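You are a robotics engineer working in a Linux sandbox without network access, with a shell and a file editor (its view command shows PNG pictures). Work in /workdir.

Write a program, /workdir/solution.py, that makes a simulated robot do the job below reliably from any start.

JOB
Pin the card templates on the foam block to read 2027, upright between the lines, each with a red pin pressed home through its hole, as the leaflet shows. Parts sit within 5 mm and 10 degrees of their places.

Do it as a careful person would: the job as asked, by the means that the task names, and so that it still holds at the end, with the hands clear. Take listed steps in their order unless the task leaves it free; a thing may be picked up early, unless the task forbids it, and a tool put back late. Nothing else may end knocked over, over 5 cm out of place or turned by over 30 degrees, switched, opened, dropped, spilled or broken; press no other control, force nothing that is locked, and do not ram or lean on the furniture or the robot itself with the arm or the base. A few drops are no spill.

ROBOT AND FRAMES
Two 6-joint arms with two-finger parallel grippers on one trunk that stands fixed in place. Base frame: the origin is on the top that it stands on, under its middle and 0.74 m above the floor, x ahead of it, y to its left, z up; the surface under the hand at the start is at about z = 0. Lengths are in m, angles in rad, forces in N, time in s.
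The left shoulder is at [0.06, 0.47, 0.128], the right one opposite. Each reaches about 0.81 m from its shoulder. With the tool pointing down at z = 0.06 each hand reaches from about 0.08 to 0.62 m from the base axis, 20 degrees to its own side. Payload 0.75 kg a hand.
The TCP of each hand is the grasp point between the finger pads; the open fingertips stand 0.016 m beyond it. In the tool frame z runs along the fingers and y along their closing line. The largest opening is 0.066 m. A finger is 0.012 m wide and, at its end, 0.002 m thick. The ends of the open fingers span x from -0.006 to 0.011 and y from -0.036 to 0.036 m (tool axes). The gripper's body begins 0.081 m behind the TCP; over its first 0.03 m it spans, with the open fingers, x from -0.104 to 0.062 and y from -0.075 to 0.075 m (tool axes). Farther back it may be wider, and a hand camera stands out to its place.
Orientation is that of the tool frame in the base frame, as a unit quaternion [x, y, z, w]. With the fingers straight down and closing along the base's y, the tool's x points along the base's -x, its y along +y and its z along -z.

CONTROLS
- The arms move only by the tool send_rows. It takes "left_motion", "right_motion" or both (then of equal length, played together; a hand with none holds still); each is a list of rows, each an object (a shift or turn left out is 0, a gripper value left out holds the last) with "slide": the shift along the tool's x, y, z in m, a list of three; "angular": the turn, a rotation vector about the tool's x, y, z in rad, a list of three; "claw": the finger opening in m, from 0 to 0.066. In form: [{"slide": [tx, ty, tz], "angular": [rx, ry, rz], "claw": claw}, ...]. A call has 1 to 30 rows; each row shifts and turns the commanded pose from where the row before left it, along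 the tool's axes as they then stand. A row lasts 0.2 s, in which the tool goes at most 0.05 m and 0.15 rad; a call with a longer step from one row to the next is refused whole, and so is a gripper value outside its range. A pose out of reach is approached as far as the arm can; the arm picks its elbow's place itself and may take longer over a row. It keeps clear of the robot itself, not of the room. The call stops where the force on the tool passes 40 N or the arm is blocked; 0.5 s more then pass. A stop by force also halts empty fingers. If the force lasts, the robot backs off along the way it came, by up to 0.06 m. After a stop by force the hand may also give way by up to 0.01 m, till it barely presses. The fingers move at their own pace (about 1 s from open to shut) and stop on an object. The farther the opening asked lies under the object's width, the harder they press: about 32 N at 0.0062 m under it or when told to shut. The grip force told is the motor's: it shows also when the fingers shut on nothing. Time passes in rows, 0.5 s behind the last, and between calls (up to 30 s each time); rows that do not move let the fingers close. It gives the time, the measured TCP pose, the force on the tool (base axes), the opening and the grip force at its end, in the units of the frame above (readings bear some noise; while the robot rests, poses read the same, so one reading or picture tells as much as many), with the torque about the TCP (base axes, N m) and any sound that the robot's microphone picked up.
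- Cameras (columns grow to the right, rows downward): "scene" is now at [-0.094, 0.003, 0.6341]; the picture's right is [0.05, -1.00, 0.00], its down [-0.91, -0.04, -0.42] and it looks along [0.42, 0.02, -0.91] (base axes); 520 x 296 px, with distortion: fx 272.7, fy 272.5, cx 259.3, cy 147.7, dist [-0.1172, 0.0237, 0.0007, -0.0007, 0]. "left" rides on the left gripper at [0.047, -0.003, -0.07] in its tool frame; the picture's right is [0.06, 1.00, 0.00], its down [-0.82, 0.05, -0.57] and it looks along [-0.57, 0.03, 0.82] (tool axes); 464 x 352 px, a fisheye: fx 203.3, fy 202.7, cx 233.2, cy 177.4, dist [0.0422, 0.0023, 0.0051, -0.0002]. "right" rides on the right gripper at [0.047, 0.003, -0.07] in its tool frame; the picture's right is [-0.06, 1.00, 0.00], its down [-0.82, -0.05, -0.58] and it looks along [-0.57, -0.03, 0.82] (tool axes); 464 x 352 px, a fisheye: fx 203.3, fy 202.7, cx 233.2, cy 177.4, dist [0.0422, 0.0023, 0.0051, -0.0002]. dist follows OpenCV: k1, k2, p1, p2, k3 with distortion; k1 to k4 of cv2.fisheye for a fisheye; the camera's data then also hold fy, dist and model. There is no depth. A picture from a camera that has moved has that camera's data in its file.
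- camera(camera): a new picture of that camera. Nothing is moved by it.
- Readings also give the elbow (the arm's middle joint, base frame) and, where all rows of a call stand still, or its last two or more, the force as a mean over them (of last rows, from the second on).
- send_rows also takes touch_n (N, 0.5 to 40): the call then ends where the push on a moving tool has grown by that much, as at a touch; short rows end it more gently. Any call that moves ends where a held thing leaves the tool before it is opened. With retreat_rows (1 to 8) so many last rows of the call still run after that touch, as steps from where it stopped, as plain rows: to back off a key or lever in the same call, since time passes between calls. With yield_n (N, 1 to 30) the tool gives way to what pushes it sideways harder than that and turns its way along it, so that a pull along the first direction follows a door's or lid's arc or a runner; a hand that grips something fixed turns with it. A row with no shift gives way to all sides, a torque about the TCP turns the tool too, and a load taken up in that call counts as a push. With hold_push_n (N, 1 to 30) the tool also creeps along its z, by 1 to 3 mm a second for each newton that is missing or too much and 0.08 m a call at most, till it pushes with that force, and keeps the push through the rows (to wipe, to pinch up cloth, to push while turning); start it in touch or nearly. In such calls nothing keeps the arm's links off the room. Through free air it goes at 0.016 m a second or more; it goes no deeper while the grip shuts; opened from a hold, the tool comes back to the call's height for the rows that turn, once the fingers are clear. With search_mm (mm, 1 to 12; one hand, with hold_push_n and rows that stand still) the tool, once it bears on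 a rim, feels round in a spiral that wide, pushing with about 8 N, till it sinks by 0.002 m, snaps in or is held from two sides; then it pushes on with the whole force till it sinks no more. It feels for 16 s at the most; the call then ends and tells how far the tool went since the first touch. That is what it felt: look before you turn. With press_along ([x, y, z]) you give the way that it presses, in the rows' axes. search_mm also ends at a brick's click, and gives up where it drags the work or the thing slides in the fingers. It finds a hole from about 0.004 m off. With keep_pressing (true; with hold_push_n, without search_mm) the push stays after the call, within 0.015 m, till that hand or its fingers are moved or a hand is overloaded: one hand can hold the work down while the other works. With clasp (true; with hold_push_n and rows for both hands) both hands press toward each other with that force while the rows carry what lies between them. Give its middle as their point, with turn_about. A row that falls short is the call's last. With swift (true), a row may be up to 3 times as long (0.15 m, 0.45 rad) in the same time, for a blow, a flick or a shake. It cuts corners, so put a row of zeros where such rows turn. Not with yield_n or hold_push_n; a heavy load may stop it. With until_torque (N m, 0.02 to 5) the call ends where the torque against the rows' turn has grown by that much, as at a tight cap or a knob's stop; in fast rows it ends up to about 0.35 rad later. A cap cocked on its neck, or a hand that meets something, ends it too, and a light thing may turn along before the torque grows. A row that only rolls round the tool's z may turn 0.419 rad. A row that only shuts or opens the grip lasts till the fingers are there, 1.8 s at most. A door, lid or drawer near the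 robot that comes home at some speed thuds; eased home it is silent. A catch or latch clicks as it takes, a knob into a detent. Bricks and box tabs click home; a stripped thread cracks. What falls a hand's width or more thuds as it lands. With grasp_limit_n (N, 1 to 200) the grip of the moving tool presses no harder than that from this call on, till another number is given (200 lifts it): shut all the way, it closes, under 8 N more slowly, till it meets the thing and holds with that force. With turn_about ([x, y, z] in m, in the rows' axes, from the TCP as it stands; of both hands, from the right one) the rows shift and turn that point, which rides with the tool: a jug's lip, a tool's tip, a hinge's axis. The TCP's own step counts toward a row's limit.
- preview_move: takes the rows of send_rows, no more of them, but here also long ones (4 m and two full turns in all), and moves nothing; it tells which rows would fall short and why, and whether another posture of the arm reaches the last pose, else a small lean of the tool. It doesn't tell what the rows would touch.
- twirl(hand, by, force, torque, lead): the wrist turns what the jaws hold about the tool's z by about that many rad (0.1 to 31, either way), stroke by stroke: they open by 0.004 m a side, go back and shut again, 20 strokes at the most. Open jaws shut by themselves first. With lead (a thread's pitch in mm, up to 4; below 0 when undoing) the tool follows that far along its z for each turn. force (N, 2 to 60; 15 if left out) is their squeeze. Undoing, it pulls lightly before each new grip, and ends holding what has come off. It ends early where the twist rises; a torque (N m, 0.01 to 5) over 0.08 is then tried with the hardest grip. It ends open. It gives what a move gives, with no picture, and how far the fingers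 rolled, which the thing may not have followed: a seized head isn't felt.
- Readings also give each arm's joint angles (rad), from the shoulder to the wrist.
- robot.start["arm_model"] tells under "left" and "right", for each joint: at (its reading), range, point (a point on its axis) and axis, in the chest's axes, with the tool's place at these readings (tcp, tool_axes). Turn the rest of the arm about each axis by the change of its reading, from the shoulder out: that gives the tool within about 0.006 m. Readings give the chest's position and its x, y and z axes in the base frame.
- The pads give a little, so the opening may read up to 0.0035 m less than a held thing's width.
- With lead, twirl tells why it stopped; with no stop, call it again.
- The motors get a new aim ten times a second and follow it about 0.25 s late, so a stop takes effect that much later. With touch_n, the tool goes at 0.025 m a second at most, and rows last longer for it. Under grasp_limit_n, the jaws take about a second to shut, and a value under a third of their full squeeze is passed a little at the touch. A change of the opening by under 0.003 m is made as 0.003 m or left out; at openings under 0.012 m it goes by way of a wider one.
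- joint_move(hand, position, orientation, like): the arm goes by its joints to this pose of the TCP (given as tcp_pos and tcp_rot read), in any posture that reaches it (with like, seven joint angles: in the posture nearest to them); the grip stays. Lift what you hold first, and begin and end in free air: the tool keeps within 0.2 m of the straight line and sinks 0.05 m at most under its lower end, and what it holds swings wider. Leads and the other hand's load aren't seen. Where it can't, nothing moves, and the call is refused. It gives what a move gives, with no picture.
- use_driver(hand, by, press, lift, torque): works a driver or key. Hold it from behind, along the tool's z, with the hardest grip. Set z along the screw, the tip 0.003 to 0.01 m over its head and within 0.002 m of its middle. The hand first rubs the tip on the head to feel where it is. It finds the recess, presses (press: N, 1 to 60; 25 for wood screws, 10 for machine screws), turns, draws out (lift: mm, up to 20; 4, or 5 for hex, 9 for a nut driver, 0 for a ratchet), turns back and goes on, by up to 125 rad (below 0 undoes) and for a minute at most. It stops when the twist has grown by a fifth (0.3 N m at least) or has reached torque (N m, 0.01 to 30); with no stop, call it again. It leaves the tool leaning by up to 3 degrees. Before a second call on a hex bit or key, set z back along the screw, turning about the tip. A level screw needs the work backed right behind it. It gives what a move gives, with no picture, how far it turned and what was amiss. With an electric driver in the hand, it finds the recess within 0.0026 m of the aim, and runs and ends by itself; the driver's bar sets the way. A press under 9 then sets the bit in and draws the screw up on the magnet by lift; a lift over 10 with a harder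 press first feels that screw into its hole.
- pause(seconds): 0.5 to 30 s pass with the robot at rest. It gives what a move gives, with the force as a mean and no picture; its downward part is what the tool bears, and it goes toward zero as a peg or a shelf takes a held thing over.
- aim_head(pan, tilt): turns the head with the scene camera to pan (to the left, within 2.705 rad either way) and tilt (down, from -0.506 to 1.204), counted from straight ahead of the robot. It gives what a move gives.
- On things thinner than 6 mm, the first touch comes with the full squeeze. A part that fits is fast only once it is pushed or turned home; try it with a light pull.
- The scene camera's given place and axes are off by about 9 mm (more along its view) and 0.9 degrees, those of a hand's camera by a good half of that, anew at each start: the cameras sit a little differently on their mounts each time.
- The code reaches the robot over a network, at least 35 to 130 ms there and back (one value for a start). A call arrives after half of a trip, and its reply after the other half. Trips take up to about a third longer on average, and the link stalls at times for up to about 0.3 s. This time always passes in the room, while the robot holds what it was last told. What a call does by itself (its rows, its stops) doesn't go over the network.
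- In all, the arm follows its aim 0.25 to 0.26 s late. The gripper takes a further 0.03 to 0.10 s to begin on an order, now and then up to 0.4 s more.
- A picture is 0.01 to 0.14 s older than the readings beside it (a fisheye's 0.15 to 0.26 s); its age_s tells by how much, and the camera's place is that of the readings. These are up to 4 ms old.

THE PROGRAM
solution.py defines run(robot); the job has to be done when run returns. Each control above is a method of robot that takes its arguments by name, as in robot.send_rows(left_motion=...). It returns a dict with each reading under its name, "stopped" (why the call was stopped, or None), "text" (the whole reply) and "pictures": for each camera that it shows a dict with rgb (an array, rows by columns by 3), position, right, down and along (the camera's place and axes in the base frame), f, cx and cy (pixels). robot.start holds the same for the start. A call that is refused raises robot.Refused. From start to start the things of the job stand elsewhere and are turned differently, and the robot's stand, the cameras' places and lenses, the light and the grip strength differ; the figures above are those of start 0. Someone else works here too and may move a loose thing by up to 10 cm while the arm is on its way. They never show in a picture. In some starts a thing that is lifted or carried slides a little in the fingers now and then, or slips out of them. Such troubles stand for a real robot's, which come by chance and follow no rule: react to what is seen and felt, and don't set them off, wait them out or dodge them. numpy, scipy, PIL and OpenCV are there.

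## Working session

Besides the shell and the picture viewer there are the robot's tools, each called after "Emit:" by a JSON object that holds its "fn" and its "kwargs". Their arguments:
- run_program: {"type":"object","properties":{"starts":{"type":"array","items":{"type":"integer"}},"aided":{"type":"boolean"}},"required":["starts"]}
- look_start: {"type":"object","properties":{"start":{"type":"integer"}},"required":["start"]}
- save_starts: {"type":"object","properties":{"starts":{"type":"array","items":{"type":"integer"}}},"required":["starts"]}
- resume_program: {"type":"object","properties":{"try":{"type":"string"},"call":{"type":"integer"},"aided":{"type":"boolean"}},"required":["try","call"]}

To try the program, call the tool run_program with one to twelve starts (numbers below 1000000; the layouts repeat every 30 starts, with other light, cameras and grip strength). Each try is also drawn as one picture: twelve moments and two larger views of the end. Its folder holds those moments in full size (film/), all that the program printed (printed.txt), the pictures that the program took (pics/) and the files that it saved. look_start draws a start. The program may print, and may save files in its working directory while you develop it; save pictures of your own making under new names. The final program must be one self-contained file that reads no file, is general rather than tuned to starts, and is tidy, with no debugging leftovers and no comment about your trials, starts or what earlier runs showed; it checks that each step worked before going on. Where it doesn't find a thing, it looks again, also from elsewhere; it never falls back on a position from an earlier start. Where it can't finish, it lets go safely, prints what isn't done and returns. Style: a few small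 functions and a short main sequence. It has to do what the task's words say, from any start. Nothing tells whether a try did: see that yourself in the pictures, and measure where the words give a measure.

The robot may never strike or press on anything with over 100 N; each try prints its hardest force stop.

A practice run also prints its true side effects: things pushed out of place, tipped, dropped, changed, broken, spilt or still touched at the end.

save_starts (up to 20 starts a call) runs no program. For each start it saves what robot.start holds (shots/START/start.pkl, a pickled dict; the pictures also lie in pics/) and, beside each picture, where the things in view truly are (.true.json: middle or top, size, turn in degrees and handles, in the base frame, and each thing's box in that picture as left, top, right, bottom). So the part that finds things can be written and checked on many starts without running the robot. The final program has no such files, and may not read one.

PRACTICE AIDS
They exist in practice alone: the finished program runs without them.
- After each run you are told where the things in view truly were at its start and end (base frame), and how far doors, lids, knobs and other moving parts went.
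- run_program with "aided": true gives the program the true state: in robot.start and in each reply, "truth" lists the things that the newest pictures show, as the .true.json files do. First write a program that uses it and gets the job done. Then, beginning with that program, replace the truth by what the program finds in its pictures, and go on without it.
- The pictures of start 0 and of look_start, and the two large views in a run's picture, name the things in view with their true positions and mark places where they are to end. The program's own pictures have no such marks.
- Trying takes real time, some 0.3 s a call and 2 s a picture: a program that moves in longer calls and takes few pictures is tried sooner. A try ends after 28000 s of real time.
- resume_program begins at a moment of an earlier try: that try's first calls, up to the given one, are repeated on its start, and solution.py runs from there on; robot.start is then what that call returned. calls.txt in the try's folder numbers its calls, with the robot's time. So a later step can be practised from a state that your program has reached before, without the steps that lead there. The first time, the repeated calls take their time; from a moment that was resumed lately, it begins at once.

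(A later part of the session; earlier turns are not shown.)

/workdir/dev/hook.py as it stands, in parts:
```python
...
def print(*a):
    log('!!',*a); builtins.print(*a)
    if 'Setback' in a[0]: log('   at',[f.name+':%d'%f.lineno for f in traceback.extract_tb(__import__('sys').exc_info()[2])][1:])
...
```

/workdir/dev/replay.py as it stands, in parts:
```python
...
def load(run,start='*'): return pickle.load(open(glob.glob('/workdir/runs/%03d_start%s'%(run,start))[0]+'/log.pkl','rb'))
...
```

Emit:
{"fn": "run_program", "kwargs": {"starts": [111,112,113,114,115,116,117,118,119,121,122,123]}}

```text
start 111: the program ran to its end; ended at 548 s after 400 calls; force stops 0; side effects: none; picture: runs/031_start111/film.png
truly, at the start (base frame, m): punched card two middle [0.295, 0.182, 0.019], turned -90.0 degrees; punched card nought middle [0.191, 0.182, 0.019], turned -90.0 degrees; punched card two middle [0.191, 0.258, 0.019], turned -90.0 degrees; punched card seven middle [0.295, 0.258, 0.019], turned -90.0 degrees; red push pin middle [0.203, -0.186, 0.029], turned -90.0 degrees; red push pin middle [0.203, -0.214, 0.029], turned -90.0 degrees; red push pin middle [0.203, -0.242, 0.029], turned -90.0 degrees; red push pin middle [0.203, -0.27, 0.029], turned -90.0 degrees; template leaflet middle [0.511, 0.025, 0.133], turned -88.0 degrees; template work board middle [0.243, 0.0, 0.014], turned -90.0 degrees; ruled foam block middle [0.181, 0.0, 0.032], turned -90.0 degrees
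truly, at the end (base frame, m): punched card two middle [0.182, 0.093, 0.054], turned -89.0 degrees; punched card nought middle [0.181, 0.029, 0.054], turned -88.0 degrees; punched card two middle [0.181, -0.031, 0.054], turned -89.0 degrees; punched card seven middle [0.18, -0.094, 0.054], turned -89.0 degrees; red push pin middle [0.181, -0.1, 0.056], turned -102.0 degrees; red push pin middle [0.175, -0.032, 0.056], turned -102.0 degrees; red push pin middle [0.203, 0.031, 0.056], turned -102.0 degrees; red push pin middle [0.175, 0.094, 0.056], turned -102.0 degrees; ruled foam block middle [0.181, 0.0, 0.032], turned -90.0 degrees; template work board middle [0.243, 0.0, 0.014], turned -90.0 degrees; template leaflet middle [0.511, 0.025, 0.133], turned -88.0 degrees
All four digits are pinned upright.

start 112: the program ran to its end; ended at 503 s after 366 calls; force stops 0; side effects: none; picture: runs/031_start112/film.png
truly, at the start (base frame, m): punched card two middle [0.295, 0.182, 0.019], turned -90.0 degrees; punched card nought middle [0.191, 0.182, 0.019], turned -90.0 degrees; punched card two middle [0.191, 0.258, 0.019], turned -90.0 degrees; punched card seven middle [0.295, 0.258, 0.019], turned -90.0 degrees; red push pin middle [0.203, -0.186, 0.029], turned -90.0 degrees; red push pin middle [0.203, -0.214, 0.029], turned -90.0 degrees; red push pin middle [0.203, -0.242, 0.029], turned -90.0 degrees; red push pin middle [0.203, -0.27, 0.029], turned -90.0 degrees; template leaflet middle [0.515, 0.025, 0.133], turned -92.0 degrees; template work board middle [0.243, 0.0, 0.014], turned -90.0 degrees; ruled foam block middle [0.181, 0.0, 0.032], turned -90.0 degrees
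truly, at the end (base frame, m): punched card two middle [0.182, 0.093, 0.054], turned -90.0 degrees; punched card nought middle [0.18, 0.028, 0.054], turned -86.0 degrees; punched card two middle [0.18, -0.032, 0.054], turned -90.0 degrees; punched card seven middle [0.181, -0.094, 0.054], turned -89.0 degrees; red push pin middle [0.181, -0.1, 0.056], turned -101.0 degrees; red push pin middle [0.175, -0.032, 0.056], turned -102.0 degrees; red push pin middle [0.203, 0.031, 0.056], turned -102.0 degrees; red push pin middle [0.175, 0.094, 0.056], turned -102.0 degrees; ruled foam block middle [0.181, -0.001, 0.032], turned -90.0 degrees; template work board middle [0.243, 0.0, 0.014], turned -90.0 degrees; template leaflet middle [0.515, 0.025, 0.133], turned -92.0 degrees
All four digits are pinned upright.

start 113: the program ran to its end; ended at 522 s after 381 calls; force stops 0; side effects: none; picture: runs/031_start113/film.png
truly, at the start (base frame, m): punched card two middle [0.245, 0.232, 0.019], turned -90.0 degrees; punched card nought middle [0.141, 0.232, 0.019], turned -90.0 degrees; punched card two middle [0.141, 0.308, 0.019], turned -90.0 degrees; punched card seven middle [0.245, 0.308, 0.019], turned -90.0 degrees; red push pin middle [0.153, -0.136, 0.029], turned -90.0 degrees; red push pin middle [0.153, -0.164, 0.029], turned -90.0 degrees; red push pin middle [0.153, -0.192, 0.029], turned -90.0 degrees; red push pin middle [0.153, -0.22, 0.029], turned -90.0 degrees; template work board middle [0.193, 0.05, 0.014], turned -90.0 degrees; ruled foam block middle [0.131, 0.05, 0.032], turned -90.0 degrees; template leaflet middle [0.472, 0.154, 0.133], turned -88.0 degrees
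truly, at the end (base frame, m): punched card two middle [0.132, 0.143, 0.054], turned -89.0 degrees; punched card nought middle [0.131, 0.079, 0.054], turned -88.0 degrees; punched card two middle [0.132, 0.017, 0.054], turned -89.0 degrees; punched card seven middle [0.132, -0.044, 0.054], turned -88.0 degrees; red push pin middle [0.132, -0.05, 0.056], turned -102.0 degrees; red push pin middle [0.126, 0.018, 0.056], turned -113.0 degrees; red push pin middle [0.154, 0.081, 0.056], turned -102.0 degrees; red push pin middle [0.126, 0.144, 0.056], turned -107.0 degrees; template leaflet middle [0.472, 0.154, 0.133], turned -88.0 degrees; ruled foam block middle [0.132, 0.049, 0.032], turned -90.0 degrees; template work board middle [0.193, 0.05, 0.014], turned -90.0 degrees
All four digits are pinned upright.

start 114: the program ran to its end; ended at 599 s after 427 calls; force stops 0; side effects: none; picture: runs/031_start114/film.png
truly, at the start (base frame, m): punched card two middle [0.245, 0.232, 0.019], turned -90.0 degrees; punched card nought middle [0.141, 0.232, 0.019], turned -90.0 degrees; punched card two middle [0.141, 0.308, 0.019], turned -90.0 degrees; punched card seven middle [0.245, 0.308, 0.019], turned -90.0 degrees; red push pin middle [0.153, -0.136, 0.029], turned -90.0 degrees; red push pin middle [0.153, -0.164, 0.029], turned -90.0 degrees; red push pin middle [0.153, -0.192, 0.029], turned -90.0 degrees; red push pin middle [0.153, -0.22, 0.029], turned -90.0 degrees; template leaflet middle [0.471, 0.048, 0.133], turned -91.0 degrees; template work board middle [0.193, 0.05, 0.014], turned -90.0 degrees; ruled foam block middle [0.131, 0.05, 0.032], turned -90.0 degrees
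truly, at the end (base frame, m): punched card two middle [0.131, 0.143, 0.054], turned -90.0 degrees; punched card nought middle [0.13, 0.078, 0.054], turned -86.0 degrees; punched card two middle [0.13, 0.018, 0.054], turned -90.0 degrees; punched card seven middle [0.131, -0.045, 0.054], turned -90.0 degrees; red push pin middle [0.131, -0.05, 0.056], turned -102.0 degrees; red push pin middle [0.125, 0.018, 0.056], turned -101.0 degrees; red push pin middle [0.153, 0.081, 0.056], turned -101.0 degrees; red push pin middle [0.125, 0.144, 0.056], turned -118.0 degrees; ruled foam block middle [0.131, 0.049, 0.032], turned -90.0 degrees; template work board middle [0.193, 0.05, 0.014], turned -90.0 degrees; template leaflet middle [0.471, 0.048, 0.133], turned -91.0 degrees
Setback with 3 digits pinned: stopped in row 6 (right hand): the held thing left the tool; the commanded pose is now the measured one.
All four digits are pinned upright.

start 115: the program ran to its end; ended at 558 s after 397 calls; force stops 0; side effects: none; picture: runs/031_start115/film.png
truly, at the start (base frame, m): punched card two middle [0.345, 0.232, 0.019], turned -90.0 degrees; punched card nought middle [0.241, 0.232, 0.019], turned -90.0 degrees; punched card two middle [0.241, 0.308, 0.019], turned -90.0 degrees; punched card seven middle [0.345, 0.308, 0.019], turned -90.0 degrees; red push pin middle [0.253, -0.136, 0.029], turned -90.0 degrees; red push pin middle [0.253, -0.164, 0.029], turned -90.0 degrees; red push pin middle [0.253, -0.192, 0.029], turned -90.0 degrees; red push pin middle [0.253, -0.22, 0.029], turned -90.0 degrees; ruled foam block middle [0.231, 0.05, 0.032], turned -90.0 degrees; template work board middle [0.293, 0.05, 0.014], turned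 -90.0 degrees; template leaflet middle [0.557, 0.099, 0.133], turned -87.0 degrees
truly, at the end (base frame, m): punched card two middle [0.232, 0.144, 0.054], turned -89.0 degrees; punched card nought middle [0.231, 0.08, 0.054], turned -89.0 degrees; punched card two middle [0.232, 0.017, 0.054], turned -90.0 degrees; punched card seven middle [0.231, -0.044, 0.054], turned -88.0 degrees; red push pin middle [0.231, -0.05, 0.056], turned -101.0 degrees; red push pin middle [0.225, 0.018, 0.056], turned -102.0 degrees; red push pin middle [0.253, 0.081, 0.056], turned -103.0 degrees; red push pin middle [0.225, 0.144, 0.056], turned -133.0 degrees; ruled foam block middle [0.231, 0.05, 0.032], turned -90.0 degrees; template work board middle [0.293, 0.05, 0.014], turned -90.0 degrees; template leaflet middle [0.557, 0.099, 0.133], turned -87.0 degrees
All four digits are pinned upright.

start 116: the program ran to its end; ended at 574 s after 427 calls; force stops 0; side effects: none; picture: runs/031_start116/film.png
truly, at the start (base frame, m): punched card two middle [0.345, 0.282, 0.019], turned -90.0 degrees; punched card nought middle [0.241, 0.282, 0.019], turned -90.0 degrees; punched card two middle [0.241, 0.358, 0.019], turned -90.0 degrees; punched card seven middle [0.345, 0.358, 0.019], turned -90.0 degrees; red push pin middle [0.253, -0.086, 0.029], turned -90.0 degrees; red push pin middle [0.253, -0.114, 0.029], turned -90.0 degrees; red push pin middle [0.253, -0.142, 0.029], turned -90.0 degrees; red push pin middle [0.253, -0.17, 0.029], turned -90.0 degrees; ruled foam block middle [0.231, 0.1, 0.032], turned -90.0 degrees; template work board middle [0.293, 0.1, 0.014], turned -90.0 degrees; template leaflet middle [0.571, 0.173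, 0.133], turned -91.0 degrees
truly, at the end (base frame, m): punched card two middle [0.232, 0.193, 0.054], turned -90.0 degrees; punched card nought middle [0.231, 0.129, 0.054], turned -89.0 degrees; punched card two middle [0.231, 0.068, 0.054], turned -89.0 degrees; punched card seven middle [0.231, 0.005, 0.054], turned -90.0 degrees; red push pin middle [0.231, 0.0, 0.056], turned -102.0 degrees; red push pin middle [0.225, 0.068, 0.056], turned -102.0 degrees; red push pin middle [0.253, 0.131, 0.056], turned -133.0 degrees; red push pin middle [0.225, 0.194, 0.056], turned -149.0 degrees; ruled foam block middle [0.231, 0.099, 0.032], turned -90.0 degrees; template work board middle [0.293, 0.1, 0.014], turned -90.0 degrees; template leaflet middle [0.571, 0.173, 0.133], turned -91.0 degrees
All four digits are pinned upright.

start 117: the program ran to its end; ended at 512 s after 361 calls; force stops 0; side effects: none; picture: runs/031_start117/film.png
truly, at the start (base frame, m): punched card two middle [0.245, 0.182, 0.019], turned -90.0 degrees; punched card nought middle [0.141, 0.182, 0.019], turned -90.0 degrees; punched card two middle [0.141, 0.258, 0.019], turned -90.0 degrees; punched card seven middle [0.245, 0.258, 0.019], turned -90.0 degrees; red push pin middle [0.153, -0.186, 0.029], turned -90.0 degrees; red push pin middle [0.153, -0.214, 0.029], turned -90.0 degrees; red push pin middle [0.153, -0.242, 0.029], turned -90.0 degrees; red push pin middle [0.153, -0.27, 0.029], turned -90.0 degrees; template leaflet middle [0.466, -0.029, 0.133], turned -93.0 degrees; ruled foam block middle [0.131, 0.0, 0.032], turned -90.0 degrees; template work board middle [0.193, 0.0, 0.014], turned -90.0 degrees
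truly, at the end (base frame, m): punched card two middle [0.13, 0.093, 0.054], turned -92.0 degrees; punched card nought middle [0.13, 0.031, 0.054], turned -88.0 degrees; punched card two middle [0.13, -0.033, 0.054], turned -92.0 degrees; punched card seven middle [0.13, -0.094, 0.054], turned -89.0 degrees; red push pin middle [0.131, -0.1, 0.056], turned -101.0 degrees; red push pin middle [0.125, -0.032, 0.056], turned -123.0 degrees; red push pin middle [0.153, 0.031, 0.056], turned -125.0 degrees; red push pin middle [0.124, 0.094, 0.056], turned -102.0 degrees; ruled foam block middle [0.131, -0.001, 0.032], turned -90.0 degrees; template work board middle [0.193, 0.0, 0.014], turned -90.0 degrees; template leaflet middle [0.466, -0.029, 0.133], turned -93.0 degrees
All four digits are pinned upright.

start 118: the program ran to its end; ended at 527 s after 364 calls; force stops 0; side effects: none; picture: runs/031_start118/film.png
truly, at the start (base frame, m): punched card two middle [0.245, 0.232, 0.019], turned -90.0 degrees; punched card nought middle [0.141, 0.232, 0.019], turned -90.0 degrees; punched card two middle [0.141, 0.308, 0.019], turned -90.0 degrees; punched card seven middle [0.245, 0.308, 0.019], turned -90.0 degrees; red push pin middle [0.153, -0.136, 0.029], turned -90.0 degrees; red push pin middle [0.153, -0.164, 0.029], turned -90.0 degrees; red push pin middle [0.153, -0.192, 0.029], turned -90.0 degrees; red push pin middle [0.153, -0.22, 0.029], turned -90.0 degrees; template leaflet middle [0.472, 0.033, 0.133], turned -92.0 degrees; template work board middle [0.193, 0.05, 0.014], turned -90.0 degrees; ruled foam block middle [0.131, 0.05, 0.032], turned -90.0 degrees
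truly, at the end (base frame, m): punched card two middle [0.131, 0.144, 0.054], turned -90.0 degrees; punched card nought middle [0.131, 0.08, 0.054], turned -88.0 degrees; punched card two middle [0.132, 0.019, 0.054], turned -90.0 degrees; punched card seven middle [0.131, -0.044, 0.054], turned -89.0 degrees; red push pin middle [0.131, -0.05, 0.056], turned -102.0 degrees; red push pin middle [0.125, 0.018, 0.056], turned -106.0 degrees; red push pin middle [0.153, 0.081, 0.056], turned -108.0 degrees; red push pin middle [0.125, 0.144, 0.056], turned -103.0 degrees; ruled foam block middle [0.131, 0.05, 0.032], turned -90.0 degrees; template work board middle [0.193, 0.05, 0.014], turned -90.0 degrees; template leaflet middle [0.472, 0.033, 0.133], turned -92.0 degrees
All four digits are pinned upright.

start 119: the program crashed; ended at 0 s after 0 calls; force stops 0; side effects: none; picture: runs/031_start119/film.png
truly, at the start (base frame, m): punched card two middle [0.345, 0.232, 0.019], turned -90.0 degrees; punched card nought middle [0.241, 0.232, 0.019], turned -90.0 degrees; punched card two middle [0.241, 0.308, 0.019], turned -90.0 degrees; punched card seven middle [0.345, 0.308, 0.019], turned -90.0 degrees; red push pin middle [0.253, -0.136, 0.029], turned -90.0 degrees; red push pin middle [0.253, -0.164, 0.029], turned -90.0 degrees; red push pin middle [0.253, -0.192, 0.029], turned -90.0 degrees; red push pin middle [0.253, -0.22, 0.029], turned -90.0 degrees; ruled foam block middle [0.231, 0.05, 0.032], turned -90.0 degrees; template work board middle [0.293, 0.05, 0.014], turned -90.0 degrees; template leaflet middle [0.573, -0.053, 0.133], turned -90.0 degrees
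truly, at the end (base frame, m): punched card two middle [0.345, 0.232, 0.019], turned -90.0 degrees; punched card nought middle [0.241, 0.232, 0.019], turned -90.0 degrees; punched card two middle [0.241, 0.308, 0.019], turned -90.0 degrees; punched card seven middle [0.345, 0.308, 0.019], turned -90.0 degrees; red push pin middle [0.253, -0.136, 0.029], turned -90.0 degrees; red push pin middle [0.253, -0.164, 0.029], turned -90.0 degrees; red push pin middle [0.253, -0.192, 0.029], turned -90.0 degrees; red push pin middle [0.253, -0.22, 0.029], turned -90.0 degrees; ruled foam block middle [0.231, 0.05, 0.032], turned -90.0 degrees; template work board middle [0.293, 0.05, 0.014], turned -90.0 degrees; template leaflet middle [0.573, -0.053, 0.133], turned -90.0 degrees
Traceback (most recent call last):
  File "solution.py", line 1397, in run
    try: _run(SPY[0])
         ~~~~^^^^^^^^
  File "solution.py", line 1286, in run
    bench, done = Bench(robot), False
                  ~~~~~^^^^^^^
  File "solution.py", line 1355, in binit
    def binit(s,r): BENCH[0]=s; _binit(s,r)
                                ~~~~~~^^^^^
  File "solution.py", line 753, in __init__
    self.left, self.right = self.arms = Arm(robot, "left"), Arm(robot, "right")
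                                                            ~~~^^^^^^^^^^^^^^^^
  File "solution.py", line 507, in __init__
    self.joints = self.solve(self.read_pose(), self.zero)
                  ~~~~~~~~~~^^^^^^^^^^^^^^^^^^^^^^^^^^^^^
  File "solution.py", line 547, in solve
    raise Trouble(f"the {self.side} hand cannot reach there")
<run_path>.Trouble: the right hand cannot reach there

start 121: the program ran to its end; ended at 573 s after 395 calls; force stops 0; side effects: none; picture: runs/031_start121/film.png
truly, at the start (base frame, m): punched card two middle [0.245, 0.182, 0.019], turned -90.0 degrees; punched card nought middle [0.141, 0.182, 0.019], turned -90.0 degrees; punched card two middle [0.141, 0.258, 0.019], turned -90.0 degrees; punched card seven middle [0.245, 0.258, 0.019], turned -90.0 degrees; red push pin middle [0.153, -0.186, 0.029], turned -90.0 degrees; red push pin middle [0.153, -0.214, 0.029], turned -90.0 degrees; red push pin middle [0.153, -0.242, 0.029], turned -90.0 degrees; red push pin middle [0.153, -0.27, 0.029], turned -90.0 degrees; template leaflet middle [0.465, 0.002, 0.133], turned -93.0 degrees; template work board middle [0.193, 0.0, 0.014], turned -90.0 degrees; ruled foam block middle [0.131, 0.0, 0.032], turned -90.0 degrees
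truly, at the end (base frame, m): punched card two middle [0.132, 0.095, 0.054], turned -89.0 degrees; punched card nought middle [0.131, 0.029, 0.054], turned -88.0 degrees; punched card two middle [0.131, -0.032, 0.054], turned -89.0 degrees; punched card seven middle [0.131, -0.095, 0.054], turned -90.0 degrees; red push pin middle [0.131, -0.1, 0.056], turned -101.0 degrees; red push pin middle [0.125, -0.032, 0.056], turned -101.0 degrees; red push pin middle [0.153, 0.031, 0.056], turned -102.0 degrees; red push pin middle [0.125, 0.094, 0.056], turned -115.0 degrees; template work board middle [0.193, 0.0, 0.014], turned -90.0 degrees; ruled foam block middle [0.131, -0.001, 0.032], turned -90.0 degrees; template leaflet middle [0.465, 0.002, 0.133], turned -93.0 degrees
All four digits are pinned upright.

start 122: the program ran to its end; ended at 586 s after 393 calls; force stops 0; side effects: none; picture: runs/031_start122/film.png
truly, at the start (base frame, m): punched card two middle [0.345, 0.082, 0.019], turned -90.0 degrees; punched card nought middle [0.241, 0.082, 0.019], turned -90.0 degrees; punched card two middle [0.241, 0.158, 0.019], turned -90.0 degrees; punched card seven middle [0.345, 0.158, 0.019], turned -90.0 degrees; red push pin middle [0.253, -0.286, 0.029], turned -90.0 degrees; red push pin middle [0.253, -0.314, 0.029], turned -90.0 degrees; red push pin middle [0.253, -0.342, 0.029], turned -90.0 degrees; red push pin middle [0.253, -0.37, 0.029], turned -90.0 degrees; ruled foam block middle [0.231, -0.1, 0.032], turned -90.0 degrees; template work board middle [0.293, -0.1, 0.014], turned -90.0 degrees; template leaflet middle [0.553, -0.076, 0.133], turned -93.0 degrees
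truly, at the end (base frame, m): punched card two middle [0.231, -0.007, 0.054], turned -89.0 degrees; punched card nought middle [0.23, -0.069, 0.054], turned -92.0 degrees; punched card two middle [0.231, -0.133, 0.054], turned -89.0 degrees; punched card seven middle [0.231, -0.195, 0.054], turned -89.0 degrees; red push pin middle [0.23, -0.2, 0.056], turned -101.0 degrees; red push pin middle [0.224, -0.132, 0.056], turned -102.0 degrees; red push pin middle [0.252, -0.069, 0.056], turned -101.0 degrees; red push pin middle [0.224, -0.006, 0.056], turned -101.0 degrees; ruled foam block middle [0.23, -0.101, 0.032], turned -90.0 degrees; template work board middle [0.293, -0.1, 0.014], turned -90.0 degrees; template leaflet middle [0.553, -0.076, 0.133], turned -93.0 degrees
All four digits are pinned upright.

start 123: the program ran to its end; ended at 611 s after 424 calls; force stops 0; side effects: none; picture: runs/031_start123/film.png
truly, at the start (base frame, m): punched card two middle [0.245, 0.182, 0.019], turned -90.0 degrees; punched card nought middle [0.141, 0.182, 0.019], turned -90.0 degrees; punched card two middle [0.141, 0.258, 0.019], turned -90.0 degrees; punched card seven middle [0.245, 0.258, 0.019], turned -90.0 degrees; red push pin middle [0.153, -0.186, 0.029], turned -90.0 degrees; red push pin middle [0.153, -0.214, 0.029], turned -90.0 degrees; red push pin middle [0.153, -0.242, 0.029], turned -90.0 degrees; red push pin middle [0.153, -0.27, 0.029], turned -90.0 degrees; template leaflet middle [0.456, -0.03, 0.133], turned -94.0 degrees; template work board middle [0.193, 0.0, 0.014], turned -90.0 degrees; ruled foam block middle [0.131, 0.0, 0.032], turned -90.0 degrees
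truly, at the end (base frame, m): punched card two middle [0.131, 0.094, 0.054], turned -90.0 degrees; punched card nought middle [0.13, 0.03, 0.054], turned -88.0 degrees; punched card two middle [0.131, -0.032, 0.054], turned -90.0 degrees; punched card seven middle [0.13, -0.094, 0.054], turned -88.0 degrees; red push pin middle [0.131, -0.1, 0.056], turned -104.0 degrees; red push pin middle [0.125, -0.032, 0.056], turned -101.0 degrees; red push pin middle [0.153, 0.031, 0.056], turned -101.0 degrees; red push pin middle [0.125, 0.094, 0.056], turned -77.0 degrees; template leaflet middle [0.456, -0.03, 0.133], turned -94.0 degrees; template work board middle [0.193, 0.0, 0.014], turned -90.0 degrees; ruled foam block middle [0.131, -0.001, 0.032], turned -90.0 degrees
Setback with 0 digits pinned: the pin is not seen where it should be.
All four digits are pinned upright.
```

Emit:
{"fn": "save_starts", "kwargs": {"starts": [119]}}

```text
shots/119: start.pkl, pics/000_scene.true.json, pics/000_right.true.json, pics/000_left.true.json
```

```bash
cd /workdir && python3 - <<'E'
import pickle,numpy as np,glob
np.set_printoptions(precision=3,suppress=True,linewidth=200)
for n in (119,29):
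    s=pickle.load(open(f'shots/{n}/start.pkl','rb'))
    print(n)
    for k,v in s.items():
        if k not in('pictures','text','arm_model','truth'): print('  ',k,v)
    for side in ('left','right'):
        print(side)
        for k,v in s['arm_model'][side].items(): print('    ',k,v)
E
```

```text
119
   stopped None
   clock 0.0
   left_tcp_pos [0.3566, 0.2184, 0.2359]
   left_tcp_rot [0.001, 1.0, 0.007, -0.007]
   left_ft_force [0.4, 0.5, -0.1]
   left_moment [0.0, -0.01, 0.02]
   left_opening 0.066
   left_grasp_force 0.1
   left_joint angles [0.703, 0.115, 0.0, 1.401, 0.0, 1.646, 0.702]
   left_elbow [0.131, 0.409, 0.4191]
   right_tcp_pos [0.3495, -0.0403, 0.2341]
   right_tcp_rot [-0.005, 1.0, -0.01, -0.007]
   right_ft_force [1.1, 0.6, -0.6]
   right_moment [-0.04, 0.06, 0.0]
   right_opening 0.066
   right_grasp_force 0.1
   right_joint angles [0.977, 0.815, 0.0, 0.257, 0.002, 2.093, 0.967]
   right_elbow [0.2049, -0.2549, 0.2902]
   chest position [-0.0001, -0.0001, 0.128]
   chest axes [[1.0, 0.0, 0.0], [0.0, 1.0, 0.0], [0.0, 0.0, 1.0]]
   head pan, tilt [0.382, 0.881]
left
     at [0.70424, 0.11467, 0.0, 1.4015, -0.00087, 1.64567, 0.70162]
     range [[-3.05433, 3.05433], [-1.81514, 1.22173], [0.0, 0.0], [0.03491, 3.10669], [-3.05433, 3.05433], [-1.8326, 2.19911], [-3.05433, 3.05433]]
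     point [[0.06, 0.47, -0.048], [0.06, 0.47, 0.0], [0.06, 0.47, 0.0], [0.1312, 0.4095, 0.2913], [0.2834, 0.2802, 0.3022], [0.3595, 0.2155, 0.3076], [0.358, 0.217, 0.2029]]
     axis [[0.0, 0.0, -1.0], [0.6475, 0.7621, 0.0], [0.0, 0.0, 0.0], [0.6475, 0.7621, 0.0], [-0.761, 0.6465, -0.0546], [0.6474, 0.7621, 0.0008], [0.0149, -0.0138, 0.9998]]
     slides [False, False, False, False, False, False, False]
     tcp [0.3566, 0.2183, 0.1079]
     tool_axes [[-0.9999, 0.0017, 0.0142], [0.0019, 0.9999, 0.0138], [-0.0142, 0.0138, -0.9998]]
right
     at [0.97791, 0.81559, 0.0, 0.25726, 0.00105, 2.0923, 0.96709]
     range [[-3.05433, 3.05433], [-1.81514, 1.22173], [0.0, 0.0], [0.03491, 3.10669], [-3.05433, 3.05433], [-1.8326, 2.19911], [-3.05433, 3.05433]]
     point [[0.06, -0.47, -0.048], [0.06, -0.47, 0.0], [0.06, -0.47, 0.0], [0.2049, -0.255, 0.1623], [0.303, -0.1093, 0.2578], [0.3521, -0.0364, 0.3056], [0.3507, -0.0384, 0.2009]]
     axis [[0.0, 0.0, 1.0], [-0.8293, 0.5588, 0.0], [0.0, 0.0, 0.0], [-0.8293, 0.5588, 0.0], [0.4909, 0.7286, 0.4776], [-0.8296, 0.5584, 0.0009], [-0.0139, -0.0191, -0.9997]]
     slides [False, False, False, False, False, False, False]
     tcp [0.3494, -0.0402, 0.1059]
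     tool_axes [[-0.9999, -0.0103, 0.0133], [-0.0106, 0.9998, -0.0189], [-0.0131, -0.0191, -0.9997]]
29
   stopped None
   clock 0.0
   left_tcp_pos [0.3497, 0.2292, 0.2362]
   left_tcp_rot [0.001, 1.0, 0.007, -0.007]
   left_ft_force [0.3, -0.7, -0.1]
   left_moment [-0.01, -0.01, 0.02]
   left_opening 0.066
   left_grasp_force 0.0
   left_joint angles [0.695, 0.072, 0.0, 1.456, 0.0, 1.634, 0.691]
   left_elbow [0.122, 0.418, 0.4231]
   right_tcp_pos [0.2761, -0.0827, 0.2852]
   right_tcp_rot [-0.004, 1.0, -0.009, -0.005]
   right_ft_force [-0.1, 0.0, 0.0]
   right_moment [-0.01, 0.04, 0.0]
   right_opening 0.066
   right_grasp_force 0.1
   right_joint angles [1.061, 0.372, 0.0, 0.862, 0.002, 1.929, 1.052]
   right_elbow [0.1403, -0.3258, 0.386]
   chest position [-0.0001, 0.0001, 0.128]
   chest axes [[1.0, 0.0, 0.0], [0.0, 1.0, 0.0], [0.0, 0.0, 1.0]]
   head pan, tilt [-0.089, 1.201]
left
     at [0.69412, 0.07243, 0.0, 1.45526, -0.0007, 1.63398, 0.69063]
     range [[-3.05433, 3.05433], [-1.81514, 1.22173], [0.0, 0.0], [0.03491, 3.10669], [-3.05433, 3.05433], [-1.8326, 2.19911], [-3.05433, 3.05433]]
     point [[0.06, 0.47, -0.048], [0.06, 0.47, 0.0], [0.06, 0.47, 0.0], [0.1223, 0.4181, 0.2949], [0.2759, 0.2903, 0.3036], [0.3527, 0.2264, 0.3079], [0.3511, 0.2278, 0.2031]]
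     axis [[0.0, 0.0, -1.0], [0.6397, 0.7686, 0.0], [0.0, 0.0, 0.0], [0.6397, 0.7686, 0.0], [-0.7679, 0.6391, -0.0431], [0.6397, 0.7687, 0.0006], [0.015, -0.0134, 0.9998]]
     slides [False, False, False, False, False, False, False]
     tcp [0.3498, 0.2291, 0.1082]
     tool_axes [[-0.9999, 0.0025, 0.0143], [0.0027, 0.9999, 0.0133], [-0.0142, 0.0134, -0.9998]]
right
     at [1.06168, 0.37263, 0.0, 0.86132, 0.0014, 1.92929, 1.05208]
     range [[-3.05433, 3.05433], [-1.81514, 1.22173], [0.0, 0.0], [0.03491, 3.10669], [-3.05433, 3.05433], [-1.8326, 2.19911], [-3.05433, 3.05433]]
     point [[0.06, -0.47, -0.048], [0.06, -0.47, 0.0], [0.06, -0.47, 0.0], [0.1403, -0.3262, 0.2578], [0.2323, -0.1614, 0.3239], [0.2783, -0.079, 0.3569], [0.2771, -0.0809, 0.2522]]
     axis [[0.0, 0.0, 1.0], [-0.8731, 0.4875, 0.0], [0.0, 0.0, 0.0], [-0.8731, 0.4875, 0.0], [0.4601, 0.8241, 0.3305], [-0.8734, 0.487, 0.0014], [-0.0118, -0.0183, -0.9998]]
     slides [False, False, False, False, False, False, False]
     tcp [0.276, -0.0827, 0.1572]
     tool_axes [[-0.9999, -0.0091, 0.0111], [-0.0093, 0.9998, -0.0182], [-0.011, -0.0183, -0.9998]]
```

```bash
cd /workdir && python3 - <<'E'
import pickle,numpy as np,glob
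r=[]
for f in glob.glob('shots/*/start.pkl'):
    s=pickle.load(open(f,'rb')); r.append((min(s['right_joint angles'][3],s['left_joint angles'][3]),f.split('/')[1],s['right_joint angles'][3],s['left_joint angles'][3],s['right_tcp_pos'],s['left_tcp_pos']))
for x in sorted(r)[:8]: print(x)
E
grep -v "^    v" runs/031_start114/log.txt | awk '/SLOT 3/{f=1} f' | cut -c1-250; echo; grep -v "^    v" runs/031_start123/log.txt | awk '/SLOT 1/{exit} 1' | cut -c1-250; grep -B6 "Setback" runs/031_start123/log.txt | cut -c1-200; grep -h "RESULT final" runs/031_*/log.txt | awk '{print $3,$9,$11}' | tr '\n' ';'
```

```text
(0.257, '119', 0.257, 1.401, [0.3495, -0.0403, 0.2341], [0.3566, 0.2184, 0.2359])
(0.267, '58', 0.267, 1.473, [0.2878, -0.0042, 0.2367], [0.3136, 0.2781, 0.2928])
(0.278, '36', 0.278, 1.424, [0.3496, -0.0403, 0.2372], [0.3538, 0.2227, 0.2359])
(0.319, '53', 0.319, 1.567, [0.2863, -0.0297, 0.2725], [0.2909, 0.3018, 0.2973])
(0.386, '9', 0.386, 1.452, [0.3488, -0.0434, 0.2338], [0.334, 0.2526, 0.2679])
(0.562, '18', 0.562, 1.557, [0.3476, -0.0527, 0.2338], [0.3351, 0.2501, 0.2366])
(0.569, '68', 1.309, 0.569, [0.2781, -0.2192, 0.3181], [0.3486, 0.0539, 0.2338])
(0.574, '32', 1.569, 0.574, [0.3381, -0.2932, 0.2576], [0.2877, 0.0181, 0.2334])
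SLOT 3 call 264 t 365
  found card (111.7 254.9 -35.1 | 0.0 -0.0 0.3)
  pick left 7 w 46 h0 l19 call 272
  miss [ 0.7 -0.1  0.6] F [1.2 1.1 1.1]
  grip 45.2 8.0
  inhand shift (1.2 -0.3 1.4 | 1.9 0.3 -1.1) 45.2
  place tilt 0 h0 l19 call 286
 RESULT card 3 [1.5 1.4] yaw 0.8 False
  pick right 7 w 14 h-25 l19 call 300
  miss [-1.   0.1  2.3] F [-0.6  0.7  3.6]
  grip 13.5 8.7
  place tilt 0 h-26 l19 call 315
  #321 stopped in row 6 (right hand): the held thing left the tool; the commanded pose is now the measured one
!! Setback with 3 digits pinned: stopped in row 6 (right hand): the held thing left the tool; the commanded pose is now the measured one.
   at ['work:1280', 'g:1361', 'lay_card:1043', 'g:1361', 'place_card:1019', 'descend:655', 'slide:629', 'drive:622', 'send:1351', 'send:613']
SLOT 3 call 332 t 466
  found card (-1.1 -89.7 -0.4 | 0.0 0.0 -0.7)
 RESULT card 3 [-1.1  4.8] yaw -0.7 False
  pick right 7 w 14 h-27 l20 call 338
  miss [-0.7  0.8  2.4] F [0.1 1.6 2.9]
  grip 13.5 8.4
  place tilt 0 h-26 l19 call 352
 RESULT card 3 [ 0.9 -0.4] yaw 0.2 True
  found Pin (24.5 -187.0 -39.4 | 0.0 0.0 -0.1)
  pick right Pin w 11.5 h-25 l29 call 372
  miss [-0.2  0.6  0.7] F [1.1 1.1 2.5]
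  grip 11.0 30.1
  two-view (-1.4 1.0 -1.0 | 1.2 -1.0 0.0) tip [0.7 3.7 9.5] tilt 1.6 []
  two-view (0.3 0.1 0.3 | 0.1 0.4 -0.0) tip [-0.9  0.7  6. ] tilt 1.6 []
  two-view (0.2 -0.1 -0.4 | -0.5 -2.4 0.1) tip [0.1 0.5 3. ] tilt 3.2 []
  push h-35 l29 [ 1.1 -0.5  0.5] 3:[ 1.  -0.4 -1.9]3 6:-3.8/6 8:-8.1/6 10:-13.8/5* 11:-17.7/9 0:[  1.   -0.1 -16.9]3 True
 RESULT pin 3 [  0.3  -0.2 -12.7] m 0.85
 RESULT final 2 (0.4 -0.9 -0.0 | 0.0 0.0 -0.3) m 0.96 call 417
 RESULT final 0 (-0.0 -2.4 -0.0 | -0.0 -0.0 3.5) m 0.93 call 420
 RESULT final 2 (-0.8 -0.6 -0.0 | 0.0 -0.0 -0.1) m 0.93 call 423
 RESULT final 7 (0.8 -0.2 -0.0 | 0.0 -0.0 0.1) m 0.92 call 426
!! All four digits are pinned upright.
END cpu 45 views 142 t 598

SLOT 0 call 17 t 34
  found card (114.8 178.6 -35.0 | 0.0 0.0 -0.4)
  pick left 2 w 44 h0 l20 call 23
  miss [0.2 0.7 0.5] F [-0.2 -0.6  3. ]
  grip 42.9 8.8
  place tilt 0 h0 l19 call 37
 RESULT card 0 [-0.1  0.5] yaw 0.2 True
  found Pin (42.0 -245.1 -39.3 | -0.0 0.0 0.6)
  pick right Pin w 11.5 h-25 l40 call 96
!! Setback with 0 digits pinned: the pin is not seen where it should be.
   at ['work:1280', 'g:1361', 'pin_card:1245', 'take_pin:1153', 'take_standing_pin:1129', 'g:1361', 'pick:910', 'expect:453']
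SLOT 0 call 109 t 160
  found card (-0.2 95.0 -0.2 | 0.0 0.0 0.3)
 RESULT card 0 [-0.2  0.5] yaw 0.3 True
  found Pin (27.7 -268.9 -39.5 | 0.0 -0.0 0.2)
  pick right Pin w 11.5 h-50 l29 call 121
  miss [-0.2  1.   0.4] F [0.2 0.4 1.9]
  grip 11.1 33.0
  two-view (-1.6 0.2 -0.8 | -0.4 0.5 0.0) tip [-3.3  2.3  9.4] tilt 0.5 []
  two-view (0.4 0.2 -0.1 | 0.7 -0.9 0.0) tip [0.3 1.  7.1] tilt 0.6 []
  two-view (-0.1 0.0 -0.1 | 0.1 0.1 0.0) tip [0.  0.1 3.4] tilt 0.5 []
  push h-35 l29 [0.6 0.6 1.1] 3:[ 0.3 -0.7 -1.8]4 6:-6.8/4 8:-11.9/5* 10:-16.8/7 0:[  0.5  -1.  -16. ]7 True
 RESULT pin 0 [ -0.    0.4 -12.7] m 0.91
    v29 r LyingPin m=0.40 NONE (131.9 -203.7 28.0 | 0.0 0.0 0.0) cam [0. 0. 0.] [0. 0. 0.]
    v30 h Foam m=0.99 (94.4 -1.7 53.0 | -0.0 -0.0 -0.6) cam [-0.4 -0.  -0.5] [ -4.   -5.6 -26.1]
    v31 r Pin m=0.62 (133.9 -247.2 13.7 | -0.0 0.0 -0.0) cam [ 3.3 -3.7  1.4] [-6.1  0.7 -6.1]
  found Pin (42.0 -245.1 -39.3 | -0.0 0.0 0.6)
  pick right Pin w 11.5 h-25 l40 call 96
    v32 r Pin m=0.10 NONE (133.9 -247.2 13.7 | 0.0 0.0 -25.0) cam [0. 0. 0.] [0. 0. 0.]
!! Setback with 0 digits pinned: the pin is not seen where it should be.
2 0.0 m;0 -0.0 m;2 0.0 m;7 0.0 m;2 0.0 m;0 -0.0 m;2 0.0 m;7 -0.0 m;2 0.0 m;0 0.0 m;2 -0.0 m;7 0.0 m;2 0.0 m;0 -0.0 m;2 -0.0 m;7 -0.0 m;2 0.0 m;0 -0.0 m;2 0.0 m;7 -0.0 m;2 0.0 m;0 -0.0 m;2 0.0 m;7 -0.0 m;2 0.0 m;0 -0.0 m;2 0.0 m;7 0.0 m;2 0.0 m;0 -0.0 m;2 0.0 m;7 0.0 m;2 -0.0 m;0 -0.0 m;2 -0.0 m;7 0.0 m;2 -0.0 m;0 -0.0 m;2 -0.0 m;7 -0.0 m;2 0.0 m;0 -0.0 m;2 0.0 m;7 0.0 m;
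```

```bash
cd /workdir && sed -n 1,70p runs/031_start123/log.txt | cut -c1-170
```

```text
    v0 h Foam m=0.99 (94.4 -1.7 53.0 | -0.0 -0.0 -0.6) cam [ 0.6  0.3 -0.1] [  5.3  -4.3 -26.7]
    v3 r Fingers m=1.00 (134.5 -112.0 143.0 | -179.8 10.1 -21.9) cam [0. 0. 0.] [0. 0. 0.]
    v4 r Foam m=0.68 (94.4 -1.7 53.0 | -0.0 -0.0 -0.6) cam [-3.4  7.   2.4] [ 0.  15.2  7.1]
    v7 l Fingers m=1.00 (146.6 107.3 146.2 | 179.7 10.1 20.1) cam [0. 0. 0.] [0. 0. 0.]
    v8 l Foam m=1.00 (94.4 -1.7 53.0 | -0.0 -0.0 -0.6) cam [-0.3  1.3  1.3] [-34.8  -1.8  -3.7]
SLOT 0 call 17 t 34
    v9 h Foam m=0.99 (94.4 -1.7 53.0 | -0.0 -0.0 -0.6) cam [ 0.6  0.4 -0.1] [  5.8  -4.  -26.6]
    v10 l 2 m=0.99 (213.2 174.8 16.6 | -0.4 0.9 -0.5) cam [0. 0. 0.] [0. 0. 0.]
    v10 l 2 m=0.99 (211.1 175.6 18.0 | -0.0 0.0 -1.0) cam [ 0.3 -0.6 -0.5] [-3.2 -0.2  1.7]
  found card (114.8 178.6 -35.0 | 0.0 0.0 -0.4)
  pick left 2 w 44 h0 l20 call 23
    v11 l 2 m=1.00 (211.0 175.7 17.9 | -0.0 0.0 -0.8) cam [ 0.6 -0.1  0.2] [-0.1  0.1  0.1]
    v12 l 2 m=0.99 (210.7 175.8 17.9 | -0.0 0.0 -0.6) cam [ 0.1  0.  -0. ] [ 0.1 -0.1 -0.2]
    v13 l 2 m=0.94 (210.8 176.1 17.9 | -0.0 0.0 -0.5) cam [ 0.1  0.1 -0. ] [-0.2 -0.  -0.3]
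    v14 l 2 m=0.90 (210.7 176.3 17.9 | -0.0 -0.0 -0.6) cam [0.  0.1 0. ] [-0.2  0.1 -0.3]
  miss [0.2 0.7 0.5] F [-0.2 -0.6  3. ]
  grip 42.9 8.8
    v15 l 2 m=0.81 (208.8 175.7 35.4 | 0.4 0.3 -0.8) cam [0. 0. 0.] [0. 0. 0.]
  place tilt 0 h0 l19 call 37
    v16 l Foam m=0.96 (94.4 -1.7 53.0 | -0.0 -0.0 -0.6) cam [-0.2  0.1  0.1] [ 0.6 -0.3 -0.5]
    v16 l Foam m=0.95 (94.4 -1.7 53.0 | -0.0 -0.0 -0.6) cam [-0. -0.  0.] [-0.2  0.1 -0.2]
    v16 l 2 m=0.87 (101.9 93.8 102.0 | -0.1 -0.4 -0.6) cam [0. 0. 0.] [0. 0. 0.]
    v17 l Foam m=0.88 (94.4 -1.7 53.0 | -0.0 -0.0 -0.6) cam [-0.1 -0.  -0.1] [-0.1  0.   0.3]
    v17 l Foam m=0.91 (94.4 -1.7 53.0 | -0.0 -0.0 -0.6) cam [ 0.1 -0.1 -0.1] [-0.  -0.4  0.2]
    v17 l 2 m=0.84 (101.5 87.2 71.8 | 0.1 -0.2 -0.2) cam [0. 0. 0.] [0. 0. 0.]
    v18 l Foam m=0.90 (94.4 -1.7 53.0 | -0.0 -0.0 -0.6) cam [ 0.1  0.1 -0. ] [-0.1  0.  -0.9]
    v18 l Foam m=0.84 (94.4 -1.7 53.0 | -0.0 -0.0 -0.6) cam [-0.1 -0.1  0. ] [ 0.3 -0.3  0.7]
    v18 l 2 m=0.77 (96.7 92.5 60.3 | -0.1 -0.6 -0.3) cam [0. 0. 0.] [0. 0. 0.]
    v19 l Foam m=0.98 (94.4 -1.7 53.0 | -0.0 -0.0 -0.6) cam [0.  0.1 0.1] [ 0.2  0.2 -0.1]
    v19 l Foam m=0.97 (94.4 -1.7 53.0 | -0.0 -0.0 -0.6) cam [-0. -0.  0.] [-0. -0. -0.]
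    v19 l 2 m=0.99 (95.3 93.3 52.9 | -0.0 0.0 -0.4) cam [ 0. -0. -0.] [ 0.  -0.   0.1]
 RESULT card 0 [-0.1  0.5] yaw 0.2 True
    v20 h Foam m=0.99 (94.4 -1.7 53.0 | -0.0 -0.0 -0.6) cam [ 0.6  0.5 -0.1] [  6.9  -3.5 -26.4]
    v21 r Pin m=0.51 NONE (130.8 -248.4 13.5 | 0.0 0.0 0.0) cam [0. 0. 0.] [0. 0. 0.]
    v21 r LyingPin m=0.37 NONE (130.8 -248.4 28.0 | 0.0 0.0 0.0) cam [0. 0. 0.] [0. 0. 0.]
    v22 r Pin m=0.49 NONE (130.2 -255.9 13.5 | 0.0 0.0 0.0) cam [0. 0. 0.] [0. 0. 0.]
    v22 r LyingPin m=0.44 NONE (130.2 -255.9 28.0 | 0.0 0.0 0.0) cam [0. 0. 0.] [0. 0. 0.]
    v23 r Pin m=0.51 NONE (130.8 -230.2 13.5 | 0.0 0.0 0.0) cam [0. 0. 0.] [0. 0. 0.]
    v23 r LyingPin m=0.44 NONE (130.8 -230.2 28.0 | 0.0 0.0 0.0) cam [0. 0. 0.] [0. 0. 0.]
    v24 r Pin m=0.56 NONE (132.6 -172.5 13.5 | 0.0 0.0 0.0) cam [0. 0. 0.] [0. 0. 0.]
    v24 r LyingPin m=0.44 NONE (132.6 -172.5 28.0 | 0.0 0.0 0.0) cam [0. 0. 0.] [0. 0. 0.]
    v25 h Foam m=0.99 (94.4 -1.7 53.0 | -0.0 -0.0 -0.6) cam [ 0.7 -0.1 -0.2] [ -5.5   9.  -28. ]
    v26 r Pin m=0.59 NONE (130.7 -248.1 13.5 | 0.0 0.0 0.0) cam [0. 0. 0.] [0. 0. 0.]
    v26 r LyingPin m=0.40 NONE (130.7 -248.1 28.0 | 0.0 0.0 0.0) cam [0. 0. 0.] [0. 0. 0.]
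    v27 r Pin m=0.55 NONE (129.8 -255.4 13.5 | 0.0 0.0 0.0) cam [0. 0. 0.] [0. 0. 0.]
    v27 r LyingPin m=0.45 NONE (129.8 -255.4 28.0 | 0.0 0.0 0.0) cam [0. 0. 0.] [0. 0. 0.]
    v28 r Pin m=0.48 NONE (131.1 -230.1 13.5 | 0.0 0.0 0.0) cam [0. 0. 0.] [0. 0. 0.]
    v28 r LyingPin m=0.45 NONE (131.1 -230.1 28.0 | 0.0 0.0 0.0) cam [0. 0. 0.] [0. 0. 0.]
    v29 r Pin m=0.50 NONE (131.9 -203.7 13.5 | 0.0 0.0 0.0) cam [0. 0. 0.] [0. 0. 0.]
    v29 r LyingPin m=0.40 NONE (131.9 -203.7 28.0 | 0.0 0.0 0.0) cam [0. 0. 0.] [0. 0. 0.]
    v30 h Foam m=0.99 (94.4 -1.7 53.0 | -0.0 -0.0 -0.6) cam [-0.4 -0.  -0.5] [ -4.   -5.6 -26.1]
    v31 r Pin m=0.62 (133.9 -247.2 13.7 | -0.0 0.0 -0.0) cam [ 3.3 -3.7  1.4] [-6.1  0.7 -6.1]
  found Pin (42.0 -245.1 -39.3 | -0.0 0.0 0.6)
  pick right Pin w 11.5 h-25 l40 call 96
    v32 r Pin m=0.10 NONE (133.9 -247.2 13.7 | 0.0 0.0 -25.0) cam [0. 0. 0.] [0. 0. 0.]
!! Setback with 0 digits pinned: the pin is not seen where it should be.
   at ['work:1280', 'g:1361', 'pin_card:1245', 'take_pin:1153', 'take_standing_pin:1129', 'g:1361', 'pick:910', 'expect:453']
    v33 h Foam m=0.99 (100.1 -5.4 53.0 | -0.0 0.0 -0.2) cam [-0.  -0.7 -0. ] [  0.7  -1.3 -28.5]
    v34 r Foam m=1.00 (100.1 -5.4 53.0 | -0.0 0.0 -0.2) cam [ 0.5 -0.6  1.8] [-30.8  -1.2  -1.5]
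    v35 l Foam m=1.00 (100.1 -5.4 53.0 | -0.0 0.0 -0.2) cam [-0.4  1.2  1.8] [-29.6  -5.   -3.2]
SLOT 0 call 109 t 160
    v36 h Foam m=0.99 (100.1 -5.4 53.0 | -0.0 0.0 -0.2) cam [-0.  -0.6 -0. ] [  1.5  -1.5 -28.4]
    v37 l Foam m=0.99 (100.1 -5.4 53.0 | -0.0 0.0 -0.2) cam [ 0.1 -0.2 -0.2] [-1.2  0.5 -0.5]
    v37 l Foam m=0.97 (100.1 -5.4 53.0 | -0.0 0.0 -0.2) cam [ 0.  -0.2 -0. ] [-0.4 -0.2  0.3]
    v37 l 2 m=1.00 (99.9 89.5 52.0 | 0.2 1.1 -0.0) cam [0. 0. 0.] [0. 0. 0.]
    v37 l 2 m=0.99 (100.2 89.6 52.8 | 0.0 0.0 0.1) cam [ 0.1 -0.2 -0. ] [-0.3 -0.1  0.3]
  found card (-0.2 95.0 -0.2 | 0.0 0.0 0.3)
 RESULT card 0 [-0.2  0.5] yaw 0.3 True
    v38 h Foam m=0.99 (100.1 -5.4 53.0 | -0.0 0.0 -0.2) cam [-0.  -0.6 -0. ] [  1.2  -1.4 -28.4]
    v39 r Pin m=0.95 (126.9 -274.4 13.5 | 0.0 0.0 0.0) cam [-0.4 -0.2  0.2] [-1.   0.4 -1.5]
```

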